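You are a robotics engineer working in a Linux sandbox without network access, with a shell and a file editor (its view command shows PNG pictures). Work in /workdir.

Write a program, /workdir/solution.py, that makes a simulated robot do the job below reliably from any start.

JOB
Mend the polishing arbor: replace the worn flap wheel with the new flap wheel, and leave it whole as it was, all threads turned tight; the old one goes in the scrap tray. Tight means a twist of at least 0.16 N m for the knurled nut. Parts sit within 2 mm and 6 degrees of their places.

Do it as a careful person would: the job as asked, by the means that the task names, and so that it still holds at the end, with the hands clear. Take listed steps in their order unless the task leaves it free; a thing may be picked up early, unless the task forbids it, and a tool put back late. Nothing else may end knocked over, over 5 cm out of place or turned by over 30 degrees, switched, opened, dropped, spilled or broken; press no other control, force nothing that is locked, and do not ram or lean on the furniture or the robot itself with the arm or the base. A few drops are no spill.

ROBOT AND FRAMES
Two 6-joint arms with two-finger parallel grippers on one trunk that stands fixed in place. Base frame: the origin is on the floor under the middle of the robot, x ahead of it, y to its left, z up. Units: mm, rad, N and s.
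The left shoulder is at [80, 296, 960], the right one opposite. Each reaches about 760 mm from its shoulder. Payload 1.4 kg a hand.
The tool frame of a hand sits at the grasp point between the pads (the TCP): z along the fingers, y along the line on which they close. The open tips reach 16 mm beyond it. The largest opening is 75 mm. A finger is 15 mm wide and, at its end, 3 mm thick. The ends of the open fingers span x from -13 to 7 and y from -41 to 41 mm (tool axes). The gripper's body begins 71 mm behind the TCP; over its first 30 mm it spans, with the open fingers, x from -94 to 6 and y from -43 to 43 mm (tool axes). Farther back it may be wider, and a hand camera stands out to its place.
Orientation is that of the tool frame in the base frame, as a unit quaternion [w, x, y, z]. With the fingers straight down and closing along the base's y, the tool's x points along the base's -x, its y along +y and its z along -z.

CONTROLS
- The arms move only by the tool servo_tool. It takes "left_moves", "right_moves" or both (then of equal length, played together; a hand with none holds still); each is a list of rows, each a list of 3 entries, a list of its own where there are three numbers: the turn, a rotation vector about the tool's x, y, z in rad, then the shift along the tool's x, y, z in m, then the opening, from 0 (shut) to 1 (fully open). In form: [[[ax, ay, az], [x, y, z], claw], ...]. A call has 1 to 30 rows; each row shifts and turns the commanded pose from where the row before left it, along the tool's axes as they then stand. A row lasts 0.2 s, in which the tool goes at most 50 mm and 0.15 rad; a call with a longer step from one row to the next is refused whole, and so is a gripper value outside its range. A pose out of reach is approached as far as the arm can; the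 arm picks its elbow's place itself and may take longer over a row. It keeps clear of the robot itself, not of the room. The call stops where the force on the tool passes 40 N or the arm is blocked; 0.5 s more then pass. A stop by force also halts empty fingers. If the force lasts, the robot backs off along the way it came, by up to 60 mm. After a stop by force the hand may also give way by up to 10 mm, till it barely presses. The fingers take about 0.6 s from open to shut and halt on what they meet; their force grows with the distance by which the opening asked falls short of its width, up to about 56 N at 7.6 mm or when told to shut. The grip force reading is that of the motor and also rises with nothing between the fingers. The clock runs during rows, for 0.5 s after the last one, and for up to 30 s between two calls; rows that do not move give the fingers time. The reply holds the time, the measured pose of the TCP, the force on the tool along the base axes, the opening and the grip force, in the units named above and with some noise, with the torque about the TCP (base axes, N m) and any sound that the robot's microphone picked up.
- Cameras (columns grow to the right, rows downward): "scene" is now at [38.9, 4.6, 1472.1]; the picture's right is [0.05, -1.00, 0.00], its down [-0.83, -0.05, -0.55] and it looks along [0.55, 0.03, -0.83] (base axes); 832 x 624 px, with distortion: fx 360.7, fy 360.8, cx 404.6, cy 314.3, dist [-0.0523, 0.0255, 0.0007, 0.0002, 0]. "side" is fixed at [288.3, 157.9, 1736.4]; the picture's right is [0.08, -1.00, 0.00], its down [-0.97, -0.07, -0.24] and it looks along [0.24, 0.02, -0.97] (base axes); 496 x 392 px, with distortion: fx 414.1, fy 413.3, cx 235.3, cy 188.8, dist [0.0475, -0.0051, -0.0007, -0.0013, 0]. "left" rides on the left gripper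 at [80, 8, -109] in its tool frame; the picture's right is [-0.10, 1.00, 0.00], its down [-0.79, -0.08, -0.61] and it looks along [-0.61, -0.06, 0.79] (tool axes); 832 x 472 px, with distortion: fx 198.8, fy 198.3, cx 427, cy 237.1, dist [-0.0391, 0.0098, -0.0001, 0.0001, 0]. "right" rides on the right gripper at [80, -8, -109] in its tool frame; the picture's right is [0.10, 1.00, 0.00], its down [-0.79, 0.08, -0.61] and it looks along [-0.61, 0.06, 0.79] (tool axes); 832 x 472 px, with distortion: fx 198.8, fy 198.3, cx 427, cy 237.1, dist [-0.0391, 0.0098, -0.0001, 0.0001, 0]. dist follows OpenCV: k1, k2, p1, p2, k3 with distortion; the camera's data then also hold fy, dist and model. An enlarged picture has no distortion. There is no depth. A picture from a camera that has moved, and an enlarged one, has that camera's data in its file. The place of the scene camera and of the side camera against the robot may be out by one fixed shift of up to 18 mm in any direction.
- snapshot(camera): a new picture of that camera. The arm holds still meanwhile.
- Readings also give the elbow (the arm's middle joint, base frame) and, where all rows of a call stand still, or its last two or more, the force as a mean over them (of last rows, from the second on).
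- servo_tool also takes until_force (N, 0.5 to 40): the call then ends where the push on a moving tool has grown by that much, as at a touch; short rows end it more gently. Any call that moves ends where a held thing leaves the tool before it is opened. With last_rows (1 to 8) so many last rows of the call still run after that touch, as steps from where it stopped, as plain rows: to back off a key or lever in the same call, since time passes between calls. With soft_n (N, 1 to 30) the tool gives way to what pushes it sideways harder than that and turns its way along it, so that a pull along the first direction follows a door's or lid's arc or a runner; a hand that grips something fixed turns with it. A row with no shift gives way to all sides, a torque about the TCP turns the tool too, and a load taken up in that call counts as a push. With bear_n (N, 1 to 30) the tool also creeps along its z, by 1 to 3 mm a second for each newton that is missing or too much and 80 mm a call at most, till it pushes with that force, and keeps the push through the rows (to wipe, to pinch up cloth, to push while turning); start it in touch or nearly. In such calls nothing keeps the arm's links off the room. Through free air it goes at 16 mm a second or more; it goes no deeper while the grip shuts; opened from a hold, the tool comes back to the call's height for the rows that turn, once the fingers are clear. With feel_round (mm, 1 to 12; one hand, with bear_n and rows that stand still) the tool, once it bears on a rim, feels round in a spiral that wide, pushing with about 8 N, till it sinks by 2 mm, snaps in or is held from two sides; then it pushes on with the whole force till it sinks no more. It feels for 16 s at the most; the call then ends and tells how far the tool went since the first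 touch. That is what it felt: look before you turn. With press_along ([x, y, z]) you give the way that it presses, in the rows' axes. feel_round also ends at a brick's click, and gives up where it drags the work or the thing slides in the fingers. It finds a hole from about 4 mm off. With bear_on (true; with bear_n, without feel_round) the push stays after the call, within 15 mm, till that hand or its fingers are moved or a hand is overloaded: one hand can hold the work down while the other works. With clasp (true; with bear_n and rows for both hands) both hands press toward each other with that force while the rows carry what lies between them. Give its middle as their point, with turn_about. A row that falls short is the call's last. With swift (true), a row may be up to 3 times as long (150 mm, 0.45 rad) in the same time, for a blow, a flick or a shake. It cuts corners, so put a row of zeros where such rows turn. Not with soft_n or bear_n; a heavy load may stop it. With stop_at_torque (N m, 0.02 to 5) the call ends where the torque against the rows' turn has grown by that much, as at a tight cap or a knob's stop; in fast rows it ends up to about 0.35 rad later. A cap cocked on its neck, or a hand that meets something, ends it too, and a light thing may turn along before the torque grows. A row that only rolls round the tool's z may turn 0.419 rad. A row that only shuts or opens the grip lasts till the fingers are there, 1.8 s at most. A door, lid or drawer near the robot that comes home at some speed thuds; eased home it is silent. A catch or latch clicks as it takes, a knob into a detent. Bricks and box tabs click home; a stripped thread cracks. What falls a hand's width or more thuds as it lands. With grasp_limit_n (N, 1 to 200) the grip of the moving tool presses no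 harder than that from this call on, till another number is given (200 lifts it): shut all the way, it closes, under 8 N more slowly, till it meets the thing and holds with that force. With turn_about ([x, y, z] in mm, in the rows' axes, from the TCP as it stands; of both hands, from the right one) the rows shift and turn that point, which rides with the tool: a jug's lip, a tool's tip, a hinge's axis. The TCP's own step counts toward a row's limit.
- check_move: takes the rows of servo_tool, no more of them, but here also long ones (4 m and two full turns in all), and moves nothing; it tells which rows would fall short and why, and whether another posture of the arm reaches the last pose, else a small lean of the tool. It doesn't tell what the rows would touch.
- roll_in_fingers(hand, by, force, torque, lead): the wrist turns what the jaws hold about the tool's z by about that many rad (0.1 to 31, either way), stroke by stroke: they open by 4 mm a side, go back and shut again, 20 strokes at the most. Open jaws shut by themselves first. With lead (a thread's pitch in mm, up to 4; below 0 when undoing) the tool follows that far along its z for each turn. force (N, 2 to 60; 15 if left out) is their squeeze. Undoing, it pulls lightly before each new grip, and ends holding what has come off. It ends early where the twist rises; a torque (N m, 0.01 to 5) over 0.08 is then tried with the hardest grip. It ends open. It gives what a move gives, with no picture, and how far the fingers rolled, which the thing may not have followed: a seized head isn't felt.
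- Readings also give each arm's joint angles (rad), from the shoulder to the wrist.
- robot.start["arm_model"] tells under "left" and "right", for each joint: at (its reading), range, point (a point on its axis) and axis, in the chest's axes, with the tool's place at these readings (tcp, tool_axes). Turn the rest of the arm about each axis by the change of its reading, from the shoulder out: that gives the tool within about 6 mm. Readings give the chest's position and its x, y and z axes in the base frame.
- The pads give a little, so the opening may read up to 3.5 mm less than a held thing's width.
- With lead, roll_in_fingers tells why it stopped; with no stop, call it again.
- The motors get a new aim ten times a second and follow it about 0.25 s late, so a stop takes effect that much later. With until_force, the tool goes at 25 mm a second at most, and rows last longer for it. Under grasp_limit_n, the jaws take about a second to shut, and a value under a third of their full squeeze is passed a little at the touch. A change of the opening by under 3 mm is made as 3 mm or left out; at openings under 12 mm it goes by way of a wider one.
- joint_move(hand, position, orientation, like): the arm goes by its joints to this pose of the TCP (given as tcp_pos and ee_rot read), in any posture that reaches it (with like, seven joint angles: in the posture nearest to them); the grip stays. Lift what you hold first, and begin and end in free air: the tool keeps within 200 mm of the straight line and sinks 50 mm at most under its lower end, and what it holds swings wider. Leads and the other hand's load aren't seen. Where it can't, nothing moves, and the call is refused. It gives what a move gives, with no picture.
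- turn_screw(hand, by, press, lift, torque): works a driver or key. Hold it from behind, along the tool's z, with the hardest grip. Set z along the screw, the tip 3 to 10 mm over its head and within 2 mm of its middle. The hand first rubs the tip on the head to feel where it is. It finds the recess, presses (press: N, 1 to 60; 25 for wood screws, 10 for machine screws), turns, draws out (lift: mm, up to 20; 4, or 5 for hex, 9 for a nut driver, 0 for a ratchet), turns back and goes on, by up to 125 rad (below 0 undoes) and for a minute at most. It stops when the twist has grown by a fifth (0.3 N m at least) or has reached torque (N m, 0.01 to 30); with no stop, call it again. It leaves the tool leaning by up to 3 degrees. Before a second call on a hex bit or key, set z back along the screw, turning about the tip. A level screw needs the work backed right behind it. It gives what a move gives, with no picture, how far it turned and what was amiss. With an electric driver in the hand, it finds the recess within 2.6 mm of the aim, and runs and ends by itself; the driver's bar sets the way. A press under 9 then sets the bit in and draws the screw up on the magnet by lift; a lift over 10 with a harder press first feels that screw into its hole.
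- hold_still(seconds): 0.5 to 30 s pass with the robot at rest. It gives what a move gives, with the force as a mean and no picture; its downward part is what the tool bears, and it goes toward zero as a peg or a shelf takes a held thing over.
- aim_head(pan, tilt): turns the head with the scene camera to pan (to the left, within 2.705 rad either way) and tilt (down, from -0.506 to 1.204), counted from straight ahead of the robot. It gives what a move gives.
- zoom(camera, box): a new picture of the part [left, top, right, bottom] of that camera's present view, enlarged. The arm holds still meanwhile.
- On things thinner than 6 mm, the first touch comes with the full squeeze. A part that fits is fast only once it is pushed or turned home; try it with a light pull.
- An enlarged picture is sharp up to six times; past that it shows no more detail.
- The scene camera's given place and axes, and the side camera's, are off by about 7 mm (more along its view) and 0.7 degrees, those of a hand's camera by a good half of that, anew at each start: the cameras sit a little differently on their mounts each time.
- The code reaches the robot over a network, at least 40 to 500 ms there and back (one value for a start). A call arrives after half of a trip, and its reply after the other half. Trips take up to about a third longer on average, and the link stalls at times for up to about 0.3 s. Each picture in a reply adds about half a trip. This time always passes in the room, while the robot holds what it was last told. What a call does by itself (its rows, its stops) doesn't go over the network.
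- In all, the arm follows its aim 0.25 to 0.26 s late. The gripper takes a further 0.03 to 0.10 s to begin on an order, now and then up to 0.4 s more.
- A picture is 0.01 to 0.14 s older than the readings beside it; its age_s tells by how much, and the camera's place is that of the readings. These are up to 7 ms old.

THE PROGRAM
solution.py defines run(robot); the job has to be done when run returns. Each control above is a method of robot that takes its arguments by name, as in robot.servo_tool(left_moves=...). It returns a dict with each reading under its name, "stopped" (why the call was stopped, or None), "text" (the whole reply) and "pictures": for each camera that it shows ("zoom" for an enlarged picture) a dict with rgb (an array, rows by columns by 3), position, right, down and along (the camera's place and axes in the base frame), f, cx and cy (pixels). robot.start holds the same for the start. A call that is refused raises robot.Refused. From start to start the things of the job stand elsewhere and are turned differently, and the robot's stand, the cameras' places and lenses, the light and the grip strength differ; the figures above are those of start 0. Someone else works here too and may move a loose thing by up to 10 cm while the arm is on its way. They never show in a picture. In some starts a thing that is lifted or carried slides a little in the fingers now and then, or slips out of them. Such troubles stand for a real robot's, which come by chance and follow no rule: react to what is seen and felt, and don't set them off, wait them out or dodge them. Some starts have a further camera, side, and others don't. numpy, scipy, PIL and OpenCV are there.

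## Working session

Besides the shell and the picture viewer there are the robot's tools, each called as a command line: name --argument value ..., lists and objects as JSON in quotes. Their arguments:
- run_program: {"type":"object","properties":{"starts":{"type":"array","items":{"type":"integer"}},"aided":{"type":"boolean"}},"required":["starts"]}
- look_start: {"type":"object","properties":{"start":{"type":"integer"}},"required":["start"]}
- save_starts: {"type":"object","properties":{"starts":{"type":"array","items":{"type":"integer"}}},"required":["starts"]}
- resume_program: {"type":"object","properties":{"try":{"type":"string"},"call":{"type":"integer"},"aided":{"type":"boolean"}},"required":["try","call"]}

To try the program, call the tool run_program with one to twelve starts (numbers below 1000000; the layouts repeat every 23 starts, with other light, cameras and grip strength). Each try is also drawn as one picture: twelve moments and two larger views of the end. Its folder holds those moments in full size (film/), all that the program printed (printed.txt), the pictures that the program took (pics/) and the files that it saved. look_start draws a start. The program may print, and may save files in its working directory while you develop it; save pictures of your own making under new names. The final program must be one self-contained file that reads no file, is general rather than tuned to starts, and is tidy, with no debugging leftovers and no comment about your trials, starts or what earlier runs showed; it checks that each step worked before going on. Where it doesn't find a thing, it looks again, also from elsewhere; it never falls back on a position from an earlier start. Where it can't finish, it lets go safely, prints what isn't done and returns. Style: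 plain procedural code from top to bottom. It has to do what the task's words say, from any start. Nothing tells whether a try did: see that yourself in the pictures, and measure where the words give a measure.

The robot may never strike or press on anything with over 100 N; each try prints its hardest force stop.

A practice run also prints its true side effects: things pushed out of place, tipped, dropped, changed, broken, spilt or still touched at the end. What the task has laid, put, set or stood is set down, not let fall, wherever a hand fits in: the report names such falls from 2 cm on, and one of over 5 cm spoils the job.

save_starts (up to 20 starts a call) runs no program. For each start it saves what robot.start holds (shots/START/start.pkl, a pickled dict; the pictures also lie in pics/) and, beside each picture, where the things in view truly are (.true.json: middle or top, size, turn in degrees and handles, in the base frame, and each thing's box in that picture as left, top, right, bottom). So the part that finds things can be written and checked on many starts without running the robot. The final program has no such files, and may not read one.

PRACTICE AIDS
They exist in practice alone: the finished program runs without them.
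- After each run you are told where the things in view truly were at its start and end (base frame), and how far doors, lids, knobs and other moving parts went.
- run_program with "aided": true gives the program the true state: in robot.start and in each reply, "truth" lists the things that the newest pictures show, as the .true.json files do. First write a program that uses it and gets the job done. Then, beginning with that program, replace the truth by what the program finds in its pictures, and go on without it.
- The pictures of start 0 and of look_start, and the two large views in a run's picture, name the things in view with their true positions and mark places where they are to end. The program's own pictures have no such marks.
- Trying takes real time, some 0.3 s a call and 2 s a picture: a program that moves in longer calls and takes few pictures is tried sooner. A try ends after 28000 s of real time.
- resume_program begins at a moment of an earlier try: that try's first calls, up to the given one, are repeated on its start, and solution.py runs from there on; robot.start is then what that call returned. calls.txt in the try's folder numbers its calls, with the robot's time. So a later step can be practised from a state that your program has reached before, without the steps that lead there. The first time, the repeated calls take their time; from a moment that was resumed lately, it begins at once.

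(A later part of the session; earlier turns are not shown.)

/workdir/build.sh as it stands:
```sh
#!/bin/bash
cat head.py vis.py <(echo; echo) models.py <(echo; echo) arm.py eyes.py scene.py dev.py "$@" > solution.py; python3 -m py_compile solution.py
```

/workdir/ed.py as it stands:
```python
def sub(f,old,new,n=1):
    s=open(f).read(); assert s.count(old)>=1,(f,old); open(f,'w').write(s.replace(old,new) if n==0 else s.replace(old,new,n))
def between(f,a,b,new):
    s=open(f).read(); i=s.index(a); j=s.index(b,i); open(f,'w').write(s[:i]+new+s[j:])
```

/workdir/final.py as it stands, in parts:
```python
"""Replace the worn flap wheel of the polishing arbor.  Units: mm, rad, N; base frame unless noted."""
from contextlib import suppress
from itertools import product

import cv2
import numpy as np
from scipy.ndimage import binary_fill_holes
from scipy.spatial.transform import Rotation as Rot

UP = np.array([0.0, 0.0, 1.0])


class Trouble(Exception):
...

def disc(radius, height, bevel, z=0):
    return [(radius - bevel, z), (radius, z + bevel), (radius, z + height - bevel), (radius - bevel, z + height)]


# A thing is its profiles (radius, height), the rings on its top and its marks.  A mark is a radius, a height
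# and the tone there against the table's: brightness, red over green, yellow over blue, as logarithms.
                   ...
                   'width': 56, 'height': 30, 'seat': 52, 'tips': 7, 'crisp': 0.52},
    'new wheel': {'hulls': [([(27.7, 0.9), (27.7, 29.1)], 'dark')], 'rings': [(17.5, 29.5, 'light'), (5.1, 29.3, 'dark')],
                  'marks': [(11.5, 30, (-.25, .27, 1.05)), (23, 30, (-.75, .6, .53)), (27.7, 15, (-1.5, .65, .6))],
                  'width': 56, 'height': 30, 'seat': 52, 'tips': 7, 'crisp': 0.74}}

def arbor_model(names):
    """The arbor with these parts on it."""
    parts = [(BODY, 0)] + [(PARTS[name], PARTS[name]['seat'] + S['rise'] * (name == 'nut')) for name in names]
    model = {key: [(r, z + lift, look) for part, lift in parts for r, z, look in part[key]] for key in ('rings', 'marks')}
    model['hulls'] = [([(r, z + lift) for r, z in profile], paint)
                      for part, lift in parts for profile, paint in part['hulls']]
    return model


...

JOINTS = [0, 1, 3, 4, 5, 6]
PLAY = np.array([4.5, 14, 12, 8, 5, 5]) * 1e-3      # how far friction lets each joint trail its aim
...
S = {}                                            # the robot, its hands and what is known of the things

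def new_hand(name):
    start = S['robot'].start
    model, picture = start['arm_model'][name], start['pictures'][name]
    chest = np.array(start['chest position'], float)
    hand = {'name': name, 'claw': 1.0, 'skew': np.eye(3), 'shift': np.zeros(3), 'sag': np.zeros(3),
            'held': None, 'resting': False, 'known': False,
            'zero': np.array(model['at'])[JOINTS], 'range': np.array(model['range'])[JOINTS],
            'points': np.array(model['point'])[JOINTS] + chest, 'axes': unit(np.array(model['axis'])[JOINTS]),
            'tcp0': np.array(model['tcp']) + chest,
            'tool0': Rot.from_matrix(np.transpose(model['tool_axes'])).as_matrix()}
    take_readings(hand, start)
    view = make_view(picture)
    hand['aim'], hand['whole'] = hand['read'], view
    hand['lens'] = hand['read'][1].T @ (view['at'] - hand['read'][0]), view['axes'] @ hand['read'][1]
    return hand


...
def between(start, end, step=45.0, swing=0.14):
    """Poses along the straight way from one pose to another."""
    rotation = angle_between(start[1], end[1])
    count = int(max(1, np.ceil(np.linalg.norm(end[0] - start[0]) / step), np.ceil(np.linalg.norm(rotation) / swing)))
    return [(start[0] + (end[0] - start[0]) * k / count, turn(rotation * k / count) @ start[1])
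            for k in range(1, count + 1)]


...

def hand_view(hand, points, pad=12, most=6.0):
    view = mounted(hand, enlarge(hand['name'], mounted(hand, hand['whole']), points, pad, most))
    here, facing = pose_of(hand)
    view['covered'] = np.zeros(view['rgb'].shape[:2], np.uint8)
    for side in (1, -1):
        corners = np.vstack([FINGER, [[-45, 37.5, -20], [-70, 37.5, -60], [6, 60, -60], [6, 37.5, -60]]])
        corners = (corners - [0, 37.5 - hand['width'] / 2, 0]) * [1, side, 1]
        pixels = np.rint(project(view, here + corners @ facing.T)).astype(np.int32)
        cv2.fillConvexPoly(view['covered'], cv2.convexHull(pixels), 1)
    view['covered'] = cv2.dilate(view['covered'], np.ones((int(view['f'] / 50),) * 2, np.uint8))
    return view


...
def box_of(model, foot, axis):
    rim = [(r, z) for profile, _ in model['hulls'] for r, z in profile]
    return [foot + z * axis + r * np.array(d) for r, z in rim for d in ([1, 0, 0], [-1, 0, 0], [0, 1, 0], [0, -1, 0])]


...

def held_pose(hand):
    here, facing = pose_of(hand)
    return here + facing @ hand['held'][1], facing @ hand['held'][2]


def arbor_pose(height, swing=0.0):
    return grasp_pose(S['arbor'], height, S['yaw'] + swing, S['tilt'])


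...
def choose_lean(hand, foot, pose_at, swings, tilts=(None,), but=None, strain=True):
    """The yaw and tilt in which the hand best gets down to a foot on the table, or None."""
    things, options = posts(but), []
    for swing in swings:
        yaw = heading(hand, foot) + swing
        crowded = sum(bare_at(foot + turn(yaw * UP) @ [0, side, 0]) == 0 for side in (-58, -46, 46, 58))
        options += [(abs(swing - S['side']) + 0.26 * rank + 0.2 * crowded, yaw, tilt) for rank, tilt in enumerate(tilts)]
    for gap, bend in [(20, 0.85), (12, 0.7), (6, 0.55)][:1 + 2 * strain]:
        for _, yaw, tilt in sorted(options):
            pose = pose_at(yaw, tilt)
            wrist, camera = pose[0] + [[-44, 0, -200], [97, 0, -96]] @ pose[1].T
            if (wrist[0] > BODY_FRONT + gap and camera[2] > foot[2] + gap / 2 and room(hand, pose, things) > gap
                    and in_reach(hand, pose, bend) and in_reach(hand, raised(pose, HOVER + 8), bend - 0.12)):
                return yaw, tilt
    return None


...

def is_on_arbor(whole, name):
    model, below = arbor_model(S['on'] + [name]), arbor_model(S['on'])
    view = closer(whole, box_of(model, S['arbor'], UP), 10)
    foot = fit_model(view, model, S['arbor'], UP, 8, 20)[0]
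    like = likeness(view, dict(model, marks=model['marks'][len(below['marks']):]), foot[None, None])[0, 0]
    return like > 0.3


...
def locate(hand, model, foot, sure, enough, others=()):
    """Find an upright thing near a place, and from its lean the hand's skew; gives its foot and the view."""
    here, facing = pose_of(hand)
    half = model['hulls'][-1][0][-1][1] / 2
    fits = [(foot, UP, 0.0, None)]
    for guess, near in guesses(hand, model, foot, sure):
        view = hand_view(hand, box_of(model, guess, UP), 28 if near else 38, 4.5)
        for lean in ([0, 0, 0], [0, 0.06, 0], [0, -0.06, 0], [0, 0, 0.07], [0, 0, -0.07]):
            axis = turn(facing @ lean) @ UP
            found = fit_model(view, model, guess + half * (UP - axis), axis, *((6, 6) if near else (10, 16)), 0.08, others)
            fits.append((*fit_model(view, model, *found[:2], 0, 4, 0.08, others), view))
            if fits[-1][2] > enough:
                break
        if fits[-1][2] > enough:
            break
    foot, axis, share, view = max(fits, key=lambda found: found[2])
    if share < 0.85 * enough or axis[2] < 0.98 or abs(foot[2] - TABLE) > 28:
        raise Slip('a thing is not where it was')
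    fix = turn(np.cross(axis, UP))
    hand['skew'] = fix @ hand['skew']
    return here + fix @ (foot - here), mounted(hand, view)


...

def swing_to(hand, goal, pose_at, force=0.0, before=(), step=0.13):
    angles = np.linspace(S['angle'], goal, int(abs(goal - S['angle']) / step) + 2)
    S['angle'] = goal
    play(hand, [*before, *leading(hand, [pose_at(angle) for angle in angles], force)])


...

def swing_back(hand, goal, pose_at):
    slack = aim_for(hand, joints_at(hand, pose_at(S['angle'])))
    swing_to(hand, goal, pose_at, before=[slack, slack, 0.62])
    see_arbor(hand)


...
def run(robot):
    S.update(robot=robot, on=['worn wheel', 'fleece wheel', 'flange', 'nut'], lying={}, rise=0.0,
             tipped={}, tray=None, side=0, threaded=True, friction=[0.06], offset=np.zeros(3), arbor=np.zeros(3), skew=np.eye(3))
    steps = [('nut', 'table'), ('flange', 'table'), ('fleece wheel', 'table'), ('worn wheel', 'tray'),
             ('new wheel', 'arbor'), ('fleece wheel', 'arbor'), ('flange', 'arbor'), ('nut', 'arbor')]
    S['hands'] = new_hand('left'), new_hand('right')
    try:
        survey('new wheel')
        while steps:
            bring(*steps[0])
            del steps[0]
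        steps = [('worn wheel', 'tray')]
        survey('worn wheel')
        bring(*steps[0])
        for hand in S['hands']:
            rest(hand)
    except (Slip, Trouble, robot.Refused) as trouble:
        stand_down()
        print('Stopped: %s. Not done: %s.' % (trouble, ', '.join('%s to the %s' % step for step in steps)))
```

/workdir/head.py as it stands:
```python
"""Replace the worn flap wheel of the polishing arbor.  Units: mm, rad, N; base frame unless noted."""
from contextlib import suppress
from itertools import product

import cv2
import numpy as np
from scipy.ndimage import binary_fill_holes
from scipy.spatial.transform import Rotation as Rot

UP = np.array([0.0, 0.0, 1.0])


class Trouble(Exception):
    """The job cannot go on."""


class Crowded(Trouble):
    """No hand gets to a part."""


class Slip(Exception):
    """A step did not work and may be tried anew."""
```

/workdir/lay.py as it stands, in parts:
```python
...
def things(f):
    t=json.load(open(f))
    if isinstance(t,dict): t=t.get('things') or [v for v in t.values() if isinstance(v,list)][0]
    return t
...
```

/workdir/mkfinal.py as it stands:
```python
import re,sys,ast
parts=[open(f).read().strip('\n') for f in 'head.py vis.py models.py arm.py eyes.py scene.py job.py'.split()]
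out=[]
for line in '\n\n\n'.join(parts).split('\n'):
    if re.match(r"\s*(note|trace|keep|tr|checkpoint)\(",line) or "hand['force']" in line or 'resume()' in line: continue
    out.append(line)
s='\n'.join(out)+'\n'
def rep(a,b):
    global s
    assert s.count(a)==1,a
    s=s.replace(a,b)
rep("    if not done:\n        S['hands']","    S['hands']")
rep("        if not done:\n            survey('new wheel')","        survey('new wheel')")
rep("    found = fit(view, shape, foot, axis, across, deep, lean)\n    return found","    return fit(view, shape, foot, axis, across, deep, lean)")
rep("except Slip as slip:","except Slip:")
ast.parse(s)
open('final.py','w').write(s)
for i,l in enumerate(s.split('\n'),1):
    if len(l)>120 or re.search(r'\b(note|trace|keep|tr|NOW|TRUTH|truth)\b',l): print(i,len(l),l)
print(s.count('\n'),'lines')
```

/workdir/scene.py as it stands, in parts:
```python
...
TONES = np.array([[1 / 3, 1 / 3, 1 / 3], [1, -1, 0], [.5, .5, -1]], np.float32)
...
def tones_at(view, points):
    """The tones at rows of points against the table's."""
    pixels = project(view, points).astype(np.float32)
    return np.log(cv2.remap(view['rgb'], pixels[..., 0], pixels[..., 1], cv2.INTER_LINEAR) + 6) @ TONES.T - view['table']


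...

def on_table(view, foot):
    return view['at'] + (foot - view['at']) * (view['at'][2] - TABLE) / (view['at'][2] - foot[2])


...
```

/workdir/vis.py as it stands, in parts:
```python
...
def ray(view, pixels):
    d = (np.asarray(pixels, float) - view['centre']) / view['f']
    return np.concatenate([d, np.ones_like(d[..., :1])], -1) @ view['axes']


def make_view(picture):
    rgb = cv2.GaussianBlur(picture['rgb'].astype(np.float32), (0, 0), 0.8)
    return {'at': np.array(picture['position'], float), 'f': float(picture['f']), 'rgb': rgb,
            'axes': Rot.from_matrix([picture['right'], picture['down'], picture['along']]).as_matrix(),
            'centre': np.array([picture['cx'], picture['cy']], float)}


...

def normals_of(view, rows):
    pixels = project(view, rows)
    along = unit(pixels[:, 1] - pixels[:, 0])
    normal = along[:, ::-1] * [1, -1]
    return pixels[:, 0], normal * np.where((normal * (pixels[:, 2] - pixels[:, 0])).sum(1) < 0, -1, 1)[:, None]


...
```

```bash
cd /workdir && python3 - <<'E'
from ed import *
sub('head.py','''"""Replace the worn flap wheel of the polishing arbor.  Units: mm, rad, N; base frame unless noted."""''',
'''"""Replace the worn flap wheel of the polishing arbor.

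The head's camera finds the things.  Before each grip and each placing, the hand's own camera finds them
again by laying their outlines on the picture's edges, which also shows how far the hand is off its readings.
The nut is turned in strokes by a leaning hand that presses the arbor onto the table.

Units: mm, rad, N; base frame unless noted.  A pose is a position and a matrix of axes; a thing's foot is the
middle of its underside.
"""''')
sub('models.py',"""    'new wheel': {'hulls': [([(27.7, 0.9), (27.7, 29.1)], 'dark')], 'rings': [(17.5, 29.5, 'light'), (5.1, 29.3, 'dark')],
""","""    'new wheel': {'hulls': [([(27.7, 0.9), (27.7, 29.1)], 'dark')],
                  'rings': [(17.5, 29.5, 'light'), (5.1, 29.3, 'dark')],
""")
sub('models.py',"""    model = {key: [(r, z + lift, look) for part, lift in parts for r, z, look in part[key]] for key in ('rings', 'marks')}
""","""    model = {key: [(r, z + lift, look) for part, lift in parts for r, z, look in part[key]]
             for key in ('rings', 'marks')}
""")
between('models.py',"# A thing is its profiles","BODY = ",'''TABLE = 740.0                           # height of the table's top
SHAFT = 127.0                           # height of the shaft's tip over the arbor's foot
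THREAD = 9.0                            # how far the nut runs on its thread
TIGHT = 0.25                            # N m beyond the wrist's friction
TRAY = np.array([75.0, 65.0, 35.0])     # half its length, half its width, its height
RED = (-.8, .82, .42)                   # the tray's tone

# A thing is its hulls (profiles of radius and height), the rings on its top and its marks.  A mark is a radius,
# a height and the tone there against the table's: brightness, red over green, yellow over blue, as logarithms.
# A part also has its seat on the arbor, the height of the fingertips over its foot in a grip, and the share
# of its outline that a good fit finds (crisp).
''')
sub('models.py',"def disc(radius, height, bevel, z=0):\n",'def disc(radius, height, bevel, z=0):\n    """The profile of a bevelled disc."""\n')
between('arm.py',"JOINTS = ","\n\ndef new_hand",'''JOINTS = [0, 1, 3, 4, 5, 6]                         # which of the angles read belong to joints that move
PLAY = np.array([4.5, 14, 12, 8, 5, 5]) * 1e-3      # how far friction lets each joint trail its aim
STIFFNESS = np.array([80, 80, 80, 10, 10, 10.0])    # N m / rad
''')
sub('head.py',"UP = np.array([0.0, 0.0, 1.0])\n","UP = np.array([0.0, 0.0, 1.0])\nS = {}      # the robot, its hands and what is known of the things; see run\n")
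sub('scene.py',"""    return np.log(cv2.remap(view['rgb'], pixels[..., 0], pixels[..., 1], cv2.INTER_LINEAR) + 6) @ TONES.T - view['table']
""","""    colours = cv2.remap(view['rgb'], pixels[..., 0], pixels[..., 1], cv2.INTER_LINEAR)
    return np.log(colours + 6) @ TONES.T - view['table']
""")
sub('job.py',"""        options += [(abs(swing - S['side']) + 0.26 * rank + 0.2 * crowded, yaw, tilt) for rank, tilt in enumerate(tilts)]
""","""        cost = abs(swing - S['side']) + 0.2 * crowded
        options += [(cost + 0.26 * rank, yaw, tilt) for rank, tilt in enumerate(tilts)]
""")
sub('job.py',"""        view = hand_view(hand, box_of(model, guess, UP), 28 if near else 38, 4.5)
""","""        pad, across, deep = (28, 6, 6) if near else (38, 10, 16)
        view = hand_view(hand, box_of(model, guess, UP), pad, 4.5)
""")
sub('job.py',"axis, *((6, 6) if near else (10, 16)), 0.08, others)","axis, across, deep, 0.08, others)")
between('job.py',"    S.update(robot=robot","    steps = [('nut'",'''    S.update(robot=robot,
             on=['worn wheel', 'fleece wheel', 'flange', 'nut'],    # what is on the arbor, from below
             lying={}, tipped={},                                   # the places of loose parts; axes of those that lean
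             arbor=np.zeros(3), tray=None,                          # their places, once seen
             threaded=True, rise=0.0,                               # the nut, and its height over its seat
             friction=[0.06],                                       # torques that the wrist read on a loose nut
             offset=np.zeros(3), skew=np.eye(3),                    # errors of the head's camera and of the left hand
             side=0)                                                # swing of the approach, varied after a failure
''')
# docstrings
def doc(f,head,text):
    s=open(f).read(); i=s.index('def '+head+'('); j=s.index(':\n',i)+2
    assert not s[j:].lstrip().startswith('"""'),head
    open(f,'w').write(s[:j]+'    """'+text+'"""\n'+s[j:])
doc('vis.py','make_view',"A picture, a little smoothed, with its camera's place, axes and lens.")
doc('vis.py','normals_of',"The pixels of outline points and the outward normals there.")
doc('vis.py','usable',"Which pixels lie in the picture and are not covered by the hand.")
doc('arm.py','new_hand',"An arm's model and state, with its camera's place in the tool frame.")
doc('arm.py','grips',"Whether the fingers stand as far apart as the part is wide.")
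doc('arm.py','aim_for',"The pose to command for these joint angles.")
doc('eyes.py','hand_view',"An enlarged picture of these points from the hand's camera, with the fingers masked.")
doc('eyes.py','box_of',"Points that span a round model.")
doc('scene.py','on_table',"Where the line of sight through a foot meets the table.")
doc('scene.py','closer',"An enlarged picture of these points that keeps a whole picture's place and tone.")
doc('job.py','held_pose',"The foot and the axis of the held part.")
doc('job.py','arbor_pose',"The pose with the pads on either side of the shaft and the fingertips at this height on it.")
doc('job.py','bare_at',"How far around a point the table is bare.")
doc('job.py','is_on_arbor',"Whether a whole picture shows a part on its seat.")
doc('job.py','pick_up',"Take a part that stands on the table or in the tray.")
doc('job.py','park',"Set the held part down on the table.")
doc('job.py','swing_to',"Swing the hand about the shaft to an angle.")
doc('job.py','swing_back',"Let go of the nut, swing to an angle and see what the stroke did.")
doc('job.py','arrived',"Whether a part is known to be where it is to go.")
E
grep -n "def ray" -A4 vis.py; grep -c "ray(" final.py; python3 mkfinal.py; python3 - <<'E'
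import ast,re
s=open('/workdir/final.py').read(); t=ast.parse(s)
names=[n.name for n in t.body if isinstance(n,(ast.FunctionDef,ast.ClassDef))]+[x.id for n in t.body if isinstance(n,ast.Assign) for x in ast.walk(n.targets[0]) if isinstance(x,ast.Name)]
used=[n.id for n in ast.walk(t) if isinstance(n,ast.Name) and isinstance(n.ctx,ast.Load)]
print('unused',[n for n in names if n not in used], 'dups',[n for n in names if names.count(n)>1])
import builtins
for f in t.body:
    if isinstance(f,ast.FunctionDef):
        st={n.id for n in ast.walk(f) if isinstance(n,ast.Name) and isinstance(n.ctx,ast.Store)}|{a.arg for n in ast.walk(f) if isinstance(n,ast.arguments) for a in n.args+([n.vararg] if n.vararg else [])+n.kwonlyargs}|{n.name for n in ast.walk(f) if isinstance(n,(ast.FunctionDef,ast.ExceptHandler)) and n is not f}
        ld={n.id for n in ast.walk(f) if isinstance(n,ast.Name) and isinstance(n.ctx,ast.Load)}
        un=[x for x in st-ld if x not in('_',None)]; mi=[x for x in ld-st if x not in names and not hasattr(builtins,x) and x not in('np','cv2','Rot','product','suppress','binary_fill_holes')]
        sh=[x for x in st if x in names]
        if un or mi or sh: print(f.name,'unused',un,'missing',mi,'shadow',sh)
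print(sorted(set(re.findall(r"S\['(\w+)'\]",s))))
E
```

```text
21:def ray(view, pixels):
22-    d = (np.asarray(pixels, float) - view['centre']) / view['f']
23-    return np.concatenate([d, np.ones_like(d[..., :1])], -1) @ view['axes']
24-
25-
41
1583 lines
unused ['ray', 'run'] dups []
find_fingers unused ['axis'] missing [] shadow []
['angle', 'arbor', 'bare', 'dark', 'former', 'friction', 'gauge', 'hands', 'lying', 'nut', 'offset', 'on', 'rise', 'robot', 'seated', 'side', 'skew', 'swing', 'threaded', 'tilt', 'tipped', 'tray', 'yaw']
```

```bash
cd /workdir && python3 - <<'E'
from ed import *
between('vis.py','def ray(view','def make_view','')
sub('job.py',"    S.update(robot=robot,\n","    S.clear()\n    S.update(robot=robot,\n")
E
./build.sh job.py && python3 mkfinal.py && cp final.py solution.py && python3 -m py_compile solution.py && sed -n '1,32p' solution.py && tail -48 solution.py
```

```text
1579 lines
"""Replace the worn flap wheel of the polishing arbor.

The head's camera finds the things.  Before each grip and each placing, the hand's own camera finds them
again by laying their outlines on the picture's edges, which also shows how far the hand is off its readings.
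The nut is turned in strokes by a leaning hand that presses the arbor onto the table.

Units: mm, rad, N; base frame unless noted.  A pose is a position and a matrix of axes; a thing's foot is the
middle of its underside.
"""
from contextlib import suppress
from itertools import product

import cv2
import numpy as np
from scipy.ndimage import binary_fill_holes
from scipy.spatial.transform import Rotation as Rot

UP = np.array([0.0, 0.0, 1.0])
S = {}      # the robot, its hands and what is known of the things; see run


class Trouble(Exception):
    """The job cannot go on."""


class Crowded(Trouble):
    """No hand gets to a part."""


class Slip(Exception):
    """A step did not work and may be tried anew."""

            if not (put_in_tray(hand) if goal == 'tray' else goal == 'arbor' and hand is taker and put_on(hand)):
                park(hand, taker, least)
        except Slip:
            amiss = True
        except Crowded:
            if goal == 'side' or not make_room(name):
                raise
    raise Trouble('the %s does not get to the %s' % (name, goal))


def stand_down():
    """Set down what is held, open the hands and take them clear, each as far as that can be done."""
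    for hand in S['hands']:
        with suppress(Slip, Trouble, S['robot'].Refused):
            if hand['held']:
                park(hand, hand, 0)
        with suppress(Slip, Trouble, S['robot'].Refused):
            if not hand['held']:
                play(hand, [1.0])
            rest(hand)


def run(robot):
    S.clear()
    S.update(robot=robot,
             on=['worn wheel', 'fleece wheel', 'flange', 'nut'],    # what is on the arbor, from below
             lying={}, tipped={},                                   # the places of loose parts; axes of those that lean
             arbor=np.zeros(3), tray=None,                          # their places, once seen
             threaded=True, rise=0.0,                               # the nut, and its height over its seat
             friction=[0.06],                                       # torques that the wrist read on a loose nut
             offset=np.zeros(3), skew=np.eye(3),                    # errors of the head's camera and of the left hand
             side=0)                                                # swing of the approach, varied after a failure
    steps = [('nut', 'table'), ('flange', 'table'), ('fleece wheel', 'table'), ('worn wheel', 'tray'),
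             ('new wheel', 'arbor'), ('fleece wheel', 'arbor'), ('flange', 'arbor'), ('nut', 'arbor')]
    S['hands'] = new_hand('left'), new_hand('right')
    try:
        survey('new wheel')
        while steps:
            bring(*steps[0])
            del steps[0]
        steps = [('worn wheel', 'tray')]
        survey('worn wheel')
        bring(*steps[0])
        for hand in S['hands']:
            rest(hand)
    except (Slip, Trouble, robot.Refused) as trouble:
        stand_down()
        print('Stopped: %s. Not done: %s.' % (trouble, ', '.join('%s to the %s' % step for step in steps)))
```

run_program --starts '[222,223,224,225,226,227,228,229,230,231,232,233]'

```text
start 222: the program ran to its end; ended at 948 s after 468 calls; force stops 0; side effects: none; picture: runs/036_start222/film.png
truly, at the start (base frame, mm): polishing arbor middle [449.0, 169.0, 804.0], turned -161.0 degrees; new flap wheel middle [555.0, 316.0, 755.0], turned 120.0 degrees; fleece wheel middle [449.0, 169.0, 832.0], turned -161.0 degrees; arbor flange middle [449.0, 169.0, 847.0], turned -161.0 degrees; knurled nut middle [449.0, 169.0, 861.0], turned -161.0 degrees; worn flap wheel middle [449.0, 169.0, 807.0], turned -161.0 degrees; scrap tray top [535.0, -210.0, 744.0], turned -90.0 degrees; polishing compound bar middle [475.0, 480.0, 750.0], turned -79.0 degrees; scrap tray middle [535.0, -210.0, 757.0], turned -90.0 degrees
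truly, at the end (base frame, mm): polishing arbor middle [450.0, 170.0, 804.0], turned -164.0 degrees; new flap wheel middle [450.0, 170.0, 807.0], turned 97.0 degrees; fleece wheel middle [450.0, 170.0, 832.0], turned -165.0 degrees; arbor flange middle [450.0, 170.0, 847.0], turned 179.0 degrees; knurled nut middle [450.0, 170.0, 861.0], turned -60.0 degrees; worn flap wheel middle [540.0, -211.0, 759.0], turned 163.0 degrees; scrap tray top [535.0, -210.0, 744.0], turned -90.0 degrees; polishing compound bar middle [475.0, 480.0, 750.0], turned -79.0 degrees

start 223: the program ran to its end; ended at 1094 s after 654 calls; force stops 0; side effects: none; picture: runs/036_start223/film.png
truly, at the start (base frame, mm): polishing arbor middle [427.0, 203.0, 804.0], turned -51.0 degrees; new flap wheel middle [357.0, 376.0, 755.0], turned -53.0 degrees; fleece wheel middle [427.0, 203.0, 832.0], turned -51.0 degrees; arbor flange middle [427.0, 203.0, 847.0], turned -51.0 degrees; knurled nut middle [427.0, 203.0, 861.0], turned -51.0 degrees; worn flap wheel middle [427.0, 203.0, 807.0], turned -51.0 degrees; scrap tray top [435.0, -160.0, 744.0], turned -90.0 degrees; scrap tray middle [435.0, -160.0, 757.0], turned -90.0 degrees; polishing compound bar middle [375.0, 530.0, 750.0], turned -79.0 degrees; leaflet middle [656.0, 253.0, 873.0], turned -84.0 degrees; small flap wheel middle [455.0, -310.0, 750.0], turned -103.0 degrees
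truly, at the end (base frame, mm): polishing arbor middle [427.0, 202.0, 804.0], turned -52.0 degrees; new flap wheel middle [427.0, 202.0, 807.0], turned -83.0 degrees; fleece wheel middle [427.0, 202.0, 832.0], turned -57.0 degrees; arbor flange middle [427.0, 202.0, 847.0], turned -50.0 degrees; knurled nut middle [427.0, 202.0, 861.0], turned -121.0 degrees; worn flap wheel middle [443.0, -163.0, 759.0], turned -138.0 degrees; scrap tray top [435.0, -160.0, 744.0], turned -90.0 degrees; polishing compound bar middle [375.0, 530.0, 750.0], turned -79.0 degrees; small flap wheel middle [455.0, -310.0, 750.0], turned -103.0 degrees

start 224: the program ran to its end; ended at 823 s after 444 calls; force stops 0; side effects: none; picture: runs/036_start224/film.png
truly, at the start (base frame, mm): polishing arbor middle [496.0, 192.0, 804.0], turned -54.0 degrees; new flap wheel middle [387.0, 275.0, 755.0], turned -43.0 degrees; fleece wheel middle [496.0, 192.0, 832.0], turned -54.0 degrees; arbor flange middle [496.0, 192.0, 847.0], turned -54.0 degrees; knurled nut middle [496.0, 192.0, 861.0], turned -54.0 degrees; worn flap wheel middle [496.0, 192.0, 807.0], turned -54.0 degrees; scrap tray top [435.0, -260.0, 744.0], turned -90.0 degrees; polishing compound bar middle [375.0, 430.0, 750.0], turned -79.0 degrees; scrap tray middle [435.0, -260.0, 757.0], turned -90.0 degrees; leaflet middle [704.0, 168.0, 873.0], turned -82.0 degrees
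truly, at the end (base frame, mm): polishing arbor middle [497.0, 192.0, 804.0], turned -54.0 degrees; new flap wheel middle [497.0, 191.0, 807.0], turned -53.0 degrees; fleece wheel middle [497.0, 191.0, 832.0], turned -53.0 degrees; arbor flange middle [497.0, 191.0, 847.0], turned -53.0 degrees; knurled nut middle [497.0, 192.0, 861.0], turned 71.0 degrees; worn flap wheel middle [446.0, -262.0, 759.0], turned -105.0 degrees; scrap tray top [435.0, -260.0, 744.0], turned -90.0 degrees; polishing compound bar middle [375.0, 430.0, 750.0], turned -79.0 degrees; small flap wheel middle [455.0, -410.0, 750.0], turned -103.0 degrees; scrap tray middle [435.0, -260.0, 757.0], turned -90.0 degrees

start 225: the program ran to its end; ended at 755 s after 401 calls; force stops 0; side effects: none; picture: runs/036_start225/film.png
truly, at the start (base frame, mm): polishing arbor middle [393.0, 178.0, 804.0], turned -91.0 degrees; new flap wheel middle [454.0, 401.0, 755.0], turned 26.0 degrees; fleece wheel middle [393.0, 178.0, 832.0], turned -91.0 degrees; arbor flange middle [393.0, 178.0, 847.0], turned -91.0 degrees; knurled nut middle [393.0, 178.0, 861.0], turned -91.0 degrees; worn flap wheel middle [393.0, 178.0, 807.0], turned -91.0 degrees; scrap tray top [398.0, 18.0, 744.0], turned 24.0 degrees; scrap tray middle [398.0, 18.0, 757.0], turned 24.0 degrees; polishing compound bar middle [375.0, 480.0, 750.0], turned -79.0 degrees
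truly, at the end (base frame, mm): polishing arbor middle [393.0, 178.0, 804.0], turned -92.0 degrees; new flap wheel middle [394.0, 178.0, 807.0], turned -10.0 degrees; fleece wheel middle [394.0, 178.0, 832.0], turned -89.0 degrees; arbor flange middle [394.0, 178.0, 847.0], turned -92.0 degrees; knurled nut middle [393.0, 178.0, 861.0], turned 151.0 degrees; worn flap wheel middle [400.0, 18.0, 759.0], turned -109.0 degrees; scrap tray top [398.0, 18.0, 744.0], turned 24.0 degrees; polishing compound bar middle [375.0, 480.0, 750.0], turned -79.0 degrees; small flap wheel middle [455.0, -360.0, 750.0], turned -103.0 degrees

start 226: the program ran to its end; ended at 1080 s after 659 calls; force stops 3, the hardest at 40 N; side effects: none; picture: runs/036_start226/film.png
truly, at the start (base frame, mm): polishing arbor middle [488.0, 42.0, 804.0], turned -114.0 degrees; new flap wheel middle [460.0, 219.0, 755.0], turned -6.0 degrees; fleece wheel middle [488.0, 42.0, 832.0], turned -114.0 degrees; arbor flange middle [488.0, 42.0, 847.0], turned -114.0 degrees; knurled nut middle [488.0, 42.0, 861.0], turned -114.0 degrees; worn flap wheel middle [488.0, 42.0, 807.0], turned -114.0 degrees; scrap tray top [485.0, -260.0, 744.0], turned -90.0 degrees; scrap tray middle [485.0, -260.0, 757.0], turned -90.0 degrees; small flap wheel middle [505.0, -410.0, 750.0], turned -103.0 degrees; polishing compound bar middle [425.0, 430.0, 750.0], turned -79.0 degrees
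truly, at the end (base frame, mm): polishing arbor middle [488.0, 43.0, 804.0], turned -114.0 degrees; new flap wheel middle [488.0, 43.0, 807.0], turned -26.0 degrees; fleece wheel middle [488.0, 43.0, 832.0], turned -77.0 degrees; arbor flange middle [488.0, 43.0, 847.0], turned 116.0 degrees; knurled nut middle [488.0, 43.0, 861.0], turned 6.0 degrees; worn flap wheel middle [489.0, -259.0, 759.0], turned -130.0 degrees; scrap tray top [485.0, -260.0, 744.0], turned -90.0 degrees; polishing compound bar middle [425.0, 430.0, 750.0], turned -79.0 degrees; small flap wheel middle [505.0, -410.0, 750.0], turned -103.0 degrees; scrap tray middle [485.0, -260.0, 757.0], turned -90.0 degrees

start 227: the program ran to its end; ended at 948 s after 482 calls; force stops 0; side effects: none; picture: runs/036_start227/film.png
truly, at the start (base frame, mm): polishing arbor middle [483.0, 41.0, 804.0], turned -61.0 degrees; new flap wheel middle [574.0, 138.0, 755.0], turned 94.0 degrees; fleece wheel middle [483.0, 41.0, 832.0], turned -61.0 degrees; arbor flange middle [483.0, 41.0, 847.0], turned -61.0 degrees; knurled nut middle [483.0, 41.0, 861.0], turned -61.0 degrees; worn flap wheel middle [483.0, 41.0, 807.0], turned -61.0 degrees; scrap tray top [435.0, -310.0, 744.0], turned -90.0 degrees; polishing compound bar middle [375.0, 380.0, 750.0], turned -79.0 degrees; scrap tray middle [435.0, -310.0, 757.0], turned -90.0 degrees
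truly, at the end (base frame, mm): polishing arbor middle [483.0, 42.0, 804.0], turned -61.0 degrees; new flap wheel middle [482.0, 42.0, 807.0], turned 79.0 degrees; fleece wheel middle [482.0, 42.0, 832.0], turned -60.0 degrees; arbor flange middle [482.0, 42.0, 847.0], turned -60.0 degrees; knurled nut middle [483.0, 42.0, 861.0], turned 61.0 degrees; worn flap wheel middle [432.0, -316.0, 759.0], turned 167.0 degrees; scrap tray top [435.0, -310.0, 744.0], turned -90.0 degrees; polishing compound bar middle [375.0, 380.0, 750.0], turned -79.0 degrees; small flap wheel middle [455.0, -460.0, 750.0], turned -103.0 degrees; scrap tray middle [435.0, -310.0, 757.0], turned -90.0 degrees

start 228: the program ran to its end; ended at 1058 s after 504 calls; force stops 0; side effects: none; picture: runs/036_start228/film.png
truly, at the start (base frame, mm): polishing arbor middle [503.0, 47.0, 804.0], turned -36.0 degrees; new flap wheel middle [597.0, 277.0, 755.0], turned 174.0 degrees; fleece wheel middle [503.0, 47.0, 832.0], turned -36.0 degrees; arbor flange middle [503.0, 47.0, 847.0], turned -36.0 degrees; knurled nut middle [503.0, 47.0, 861.0], turned -36.0 degrees; worn flap wheel middle [503.0, 47.0, 807.0], turned -36.0 degrees; scrap tray top [535.0, -310.0, 744.0], turned -90.0 degrees; polishing compound bar middle [475.0, 380.0, 750.0], turned -79.0 degrees; scrap tray middle [535.0, -310.0, 757.0], turned -90.0 degrees
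truly, at the end (base frame, mm): polishing arbor middle [503.0, 48.0, 804.0], turned -40.0 degrees; new flap wheel middle [503.0, 48.0, 807.0], turned 143.0 degrees; fleece wheel middle [503.0, 48.0, 832.0], turned -40.0 degrees; arbor flange middle [502.0, 48.0, 847.0], turned -53.0 degrees; knurled nut middle [503.0, 48.0, 861.0], turned 116.0 degrees; worn flap wheel middle [551.0, -309.0, 759.0], turned -108.0 degrees; scrap tray top [535.0, -310.0, 744.0], turned -90.0 degrees; polishing compound bar middle [475.0, 380.0, 750.0], turned -79.0 degrees; small flap wheel middle [555.0, -460.0, 750.0], turned -103.0 degrees

start 229: the program ran to its end; ended at 840 s after 437 calls; force stops 0; side effects: none; picture: runs/036_start229/film.png
truly, at the start (base frame, mm): polishing arbor middle [405.0, 185.0, 804.0], turned -53.0 degrees; new flap wheel middle [515.0, -70.0, 755.0], turned -69.0 degrees; fleece wheel middle [405.0, 185.0, 832.0], turned -53.0 degrees; arbor flange middle [405.0, 185.0, 847.0], turned -53.0 degrees; knurled nut middle [405.0, 185.0, 861.0], turned -53.0 degrees; worn flap wheel middle [405.0, 185.0, 807.0], turned -53.0 degrees; scrap tray top [435.0, -360.0, 744.0], turned -90.0 degrees; polishing compound bar middle [375.0, 330.0, 750.0], turned -79.0 degrees; scrap tray middle [435.0, -360.0, 757.0], turned -90.0 degrees
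truly, at the end (base frame, mm): polishing arbor middle [407.0, 185.0, 804.0], turned -57.0 degrees; new flap wheel middle [407.0, 185.0, 807.0], turned -52.0 degrees; fleece wheel middle [407.0, 185.0, 832.0], turned -58.0 degrees; arbor flange middle [407.0, 185.0, 847.0], turned -58.0 degrees; knurled nut middle [407.0, 185.0, 861.0], turned 67.0 degrees; worn flap wheel middle [441.0, -359.0, 759.0], turned -154.0 degrees; scrap tray top [435.0, -360.0, 744.0], turned -90.0 degrees; polishing compound bar middle [375.0, 330.0, 750.0], turned -79.0 degrees; small flap wheel middle [455.0, -510.0, 750.0], turned -103.0 degrees; scrap tray middle [435.0, -360.0, 757.0], turned -90.0 degrees

start 230: the program ran to its end; ended at 590 s after 261 calls; force stops 0; side effects: none; picture: runs/036_start230/film.png
truly, at the start (base frame, mm): polishing arbor middle [451.0, 165.0, 804.0], turned -92.0 degrees; new flap wheel middle [591.0, 58.0, 755.0], turned 146.0 degrees; fleece wheel middle [451.0, 165.0, 832.0], turned -92.0 degrees; arbor flange middle [451.0, 165.0, 847.0], turned -92.0 degrees; knurled nut middle [451.0, 165.0, 861.0], turned -92.0 degrees; worn flap wheel middle [451.0, 165.0, 807.0], turned -92.0 degrees; scrap tray top [535.0, -110.0, 744.0], turned -90.0 degrees; scrap tray middle [535.0, -110.0, 757.0], turned -90.0 degrees; small flap wheel middle [555.0, -260.0, 750.0], turned -103.0 degrees; polishing compound bar middle [475.0, 580.0, 750.0], turned -79.0 degrees
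truly, at the end (base frame, mm): polishing arbor middle [451.0, 165.0, 804.0], turned -91.0 degrees; new flap wheel middle [591.0, 58.0, 755.0], turned 146.0 degrees; fleece wheel middle [451.0, 165.0, 832.0], turned -91.0 degrees; arbor flange middle [451.0, 165.0, 847.0], turned -91.0 degrees; knurled nut middle [933.0, 485.0, 755.0], turned 24.0 degrees; worn flap wheel middle [451.0, 165.0, 807.0], turned -91.0 degrees; scrap tray top [535.0, -110.0, 744.0], turned -90.0 degrees; polishing compound bar middle [475.0, 580.0, 750.0], turned -79.0 degrees
Stopped: not found: nut. Not done: nut to the table, flange to the table, fleece wheel to the table, worn wheel to the tray, new wheel to the arbor, fleece wheel to the arbor, flange to the arbor, nut to the arbor.

start 231: the program ran to its end; ended at 822 s after 445 calls; force stops 0; side effects: none; picture: runs/036_start231/film.png
truly, at the start (base frame, mm): polishing arbor middle [423.0, 26.0, 804.0], turned -60.0 degrees; new flap wheel middle [448.0, 157.0, 755.0], turned -41.0 degrees; fleece wheel middle [423.0, 26.0, 832.0], turned -60.0 degrees; arbor flange middle [423.0, 26.0, 847.0], turned -60.0 degrees; knurled nut middle [423.0, 26.0, 861.0], turned -60.0 degrees; worn flap wheel middle [423.0, 26.0, 807.0], turned -60.0 degrees; scrap tray top [598.0, -124.0, 744.0], turned -45.0 degrees; leaflet middle [575.0, 290.0, 873.0], turned -41.0 degrees; scrap tray middle [598.0, -124.0, 757.0], turned -45.0 degrees
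truly, at the end (base frame, mm): polishing arbor middle [422.0, 32.0, 804.0], turned -52.0 degrees; new flap wheel middle [422.0, 32.0, 807.0], turned -60.0 degrees; fleece wheel middle [422.0, 32.0, 832.0], turned -52.0 degrees; arbor flange middle [422.0, 32.0, 847.0], turned -52.0 degrees; knurled nut middle [422.0, 32.0, 861.0], turned -167.0 degrees; worn flap wheel middle [602.0, -120.0, 759.0], turned -71.0 degrees; scrap tray top [598.0, -124.0, 744.0], turned -45.0 degrees; dust mask middle [315.0, 682.0, 772.0], turned -25.0 degrees; leaflet middle [575.0, 290.0, 873.0], turned -41.0 degrees

start 232: the program ran to its end; ended at 847 s after 447 calls; force stops 0; side effects: none; picture: runs/036_start232/film.png
truly, at the start (base frame, mm): polishing arbor middle [527.0, 174.0, 804.0], turned -69.0 degrees; new flap wheel middle [409.0, 75.0, 755.0], turned 91.0 degrees; fleece wheel middle [527.0, 174.0, 832.0], turned -69.0 degrees; arbor flange middle [527.0, 174.0, 847.0], turned -69.0 degrees; knurled nut middle [527.0, 174.0, 861.0], turned -69.0 degrees; worn flap wheel middle [527.0, 174.0, 807.0], turned -69.0 degrees; scrap tray top [435.0, -210.0, 744.0], turned -90.0 degrees; polishing compound bar middle [375.0, 480.0, 750.0], turned -79.0 degrees; scrap tray middle [435.0, -210.0, 757.0], turned -90.0 degrees; small flap wheel middle [455.0, -360.0, 750.0], turned -103.0 degrees
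truly, at the end (base frame, mm): polishing arbor middle [525.0, 175.0, 804.0], turned -72.0 degrees; new flap wheel middle [526.0, 175.0, 807.0], turned 96.0 degrees; fleece wheel middle [525.0, 175.0, 832.0], turned -72.0 degrees; arbor flange middle [526.0, 175.0, 847.0], turned -72.0 degrees; knurled nut middle [525.0, 175.0, 861.0], turned 35.0 degrees; worn flap wheel middle [446.0, -210.0, 759.0], turned -117.0 degrees; scrap tray top [435.0, -210.0, 744.0], turned -90.0 degrees; polishing compound bar middle [375.0, 480.0, 750.0], turned -79.0 degrees; small flap wheel middle [455.0, -360.0, 750.0], turned -103.0 degrees; scrap tray middle [435.0, -210.0, 757.0], turned -90.0 degrees

start 233: the program ran to its end; ended at 976 s after 461 calls; force stops 0; side effects: none; picture: runs/036_start233/film.png
truly, at the start (base frame, mm): polishing arbor middle [411.0, 62.0, 804.0], turned -125.0 degrees; new flap wheel middle [550.0, 21.0, 755.0], turned -49.0 degrees; fleece wheel middle [411.0, 62.0, 832.0], turned -125.0 degrees; arbor flange middle [411.0, 62.0, 847.0], turned -125.0 degrees; knurled nut middle [411.0, 62.0, 861.0], turned -125.0 degrees; worn flap wheel middle [411.0, 62.0, 807.0], turned -125.0 degrees; scrap tray top [476.0, -125.0, 744.0], turned -45.0 degrees; scrap tray middle [476.0, -125.0, 757.0], turned -45.0 degrees; small flap wheel middle [138.0, -364.0, 750.0], turned -148.0 degrees
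truly, at the end (base frame, mm): polishing arbor middle [413.0, 63.0, 804.0], turned -124.0 degrees; new flap wheel middle [413.0, 63.0, 807.0], turned -30.0 degrees; fleece wheel middle [413.0, 63.0, 832.0], turned -124.0 degrees; arbor flange middle [413.0, 63.0, 847.0], turned -124.0 degrees; knurled nut middle [413.0, 63.0, 861.0], turned -4.0 degrees; worn flap wheel middle [477.0, -115.0, 759.0], turned 119.0 degrees; scrap tray top [476.0, -125.0, 744.0], turned -46.0 degrees; small flap wheel middle [138.0, -364.0, 750.0], turned -148.0 degrees
```

```bash
cd /workdir; ls runs/036_start226; head -3 runs/036_start226/calls.txt; grep -v "zoom\|servo_tool$" runs/036_start226/calls.txt | grep -v "joint_move$\|snapshot$" | head -40; echo; grep -v "zoom\|servo_tool$" runs/036_start223/calls.txt | grep -v "joint_move$\|snapshot$" | head -30; ls runs/036_start226/film
```

```text
calls.txt
film
film.png
pics
printed.txt
solution.py
1 2.5 s servo_tool
2 3.4 s joint_move
3 5.8 s servo_tool
5 7.9 s aim_head
30 41.6 s aim_head
70 84.3 s aim_head
110 127.4 s aim_head
151 173.1 s aim_head
194 228.9 s aim_head
294 474.3 s aim_head
390 598.1 s aim_head
651 1077.0 s aim_head

5 7.9 s aim_head
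91 247.7 s aim_head
115 280.9 s aim_head
321 567.2 s aim_head
347 595.0 s aim_head
418 682.2 s aim_head
646 1090.8 s aim_head
00_0s.png
01_42s.png
02_82s.png
03_128s.png
04_186s.png
05_287s.png
06_407s.png
07_588s.png
08_664s.png
09_821s.png
10_966s.png
11_1080s.png
```

View /workdir/runs/036_start226/film.png

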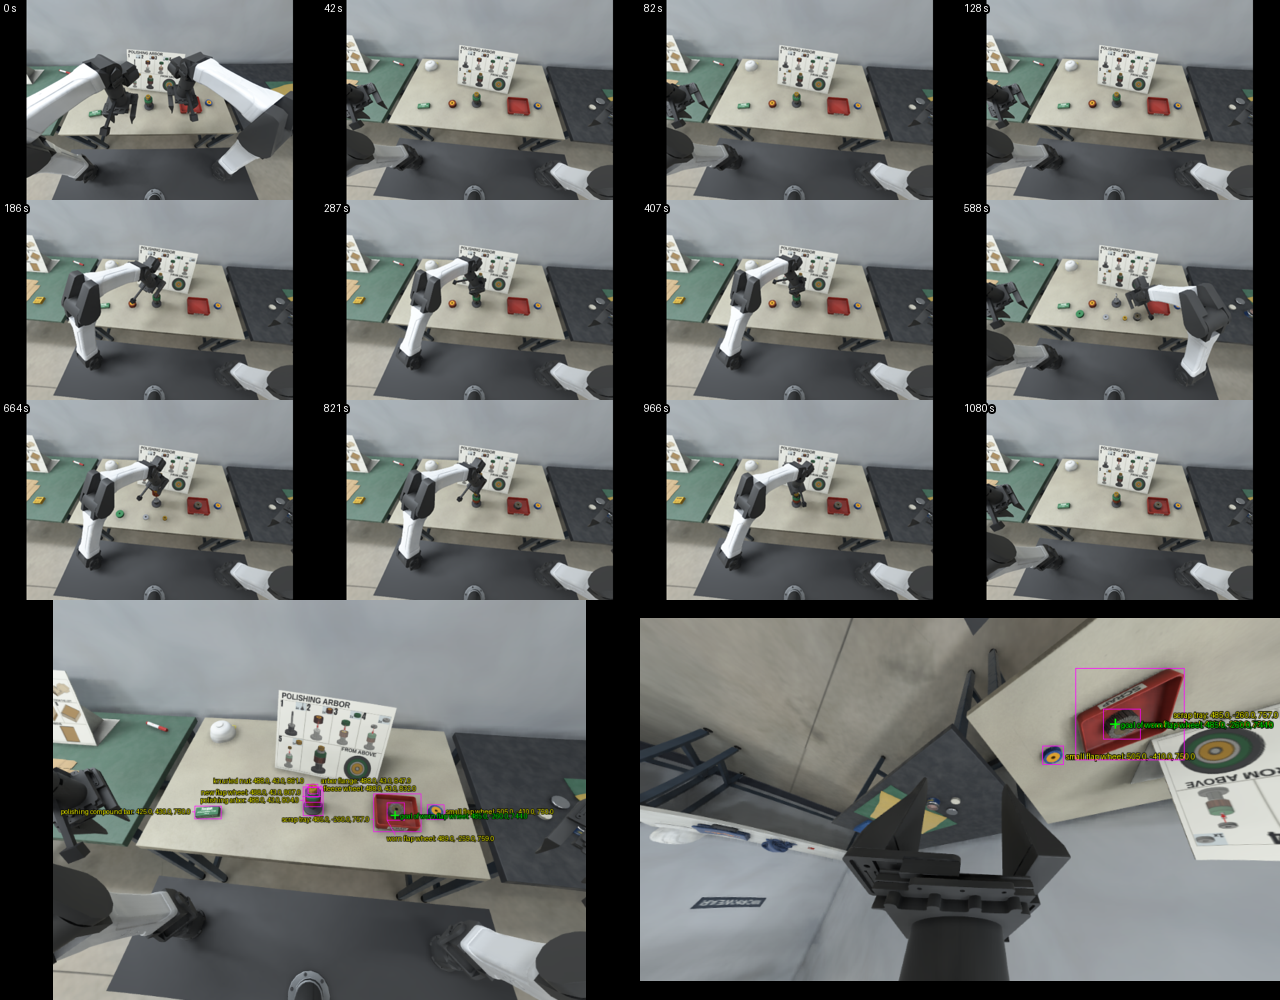

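```bash
cd /workdir && ./build.sh job.py && sed -n 5,32p runs/036_start226/calls.txt | tr '\n' ';'
```

```text
5 7.9 s aim_head;6 8.0 s snapshot;7 8.6 s zoom;8 9.0 s zoom;9 9.6 s zoom;10 10.6 s servo_tool;11 15.1 s servo_tool;12 15.2 s zoom;13 15.5 s zoom;14 15.8 s zoom;15 19.0 s servo_tool;16 19.1 s zoom;17 19.4 s zoom;18 22.5 s servo_tool;19 22.6 s zoom;20 22.9 s zoom;21 26.0 s servo_tool;22 26.1 s zoom;23 26.4 s zoom;24 28.4 s servo_tool;25 33.7 s servo_tool;26 34.8 s servo_tool;27 36.6 s servo_tool;28 39.7 s servo_tool;29 40.5 s joint_move;30 41.6 s aim_head;31 41.8 s snapshot;32 42.3 s zoom;
```

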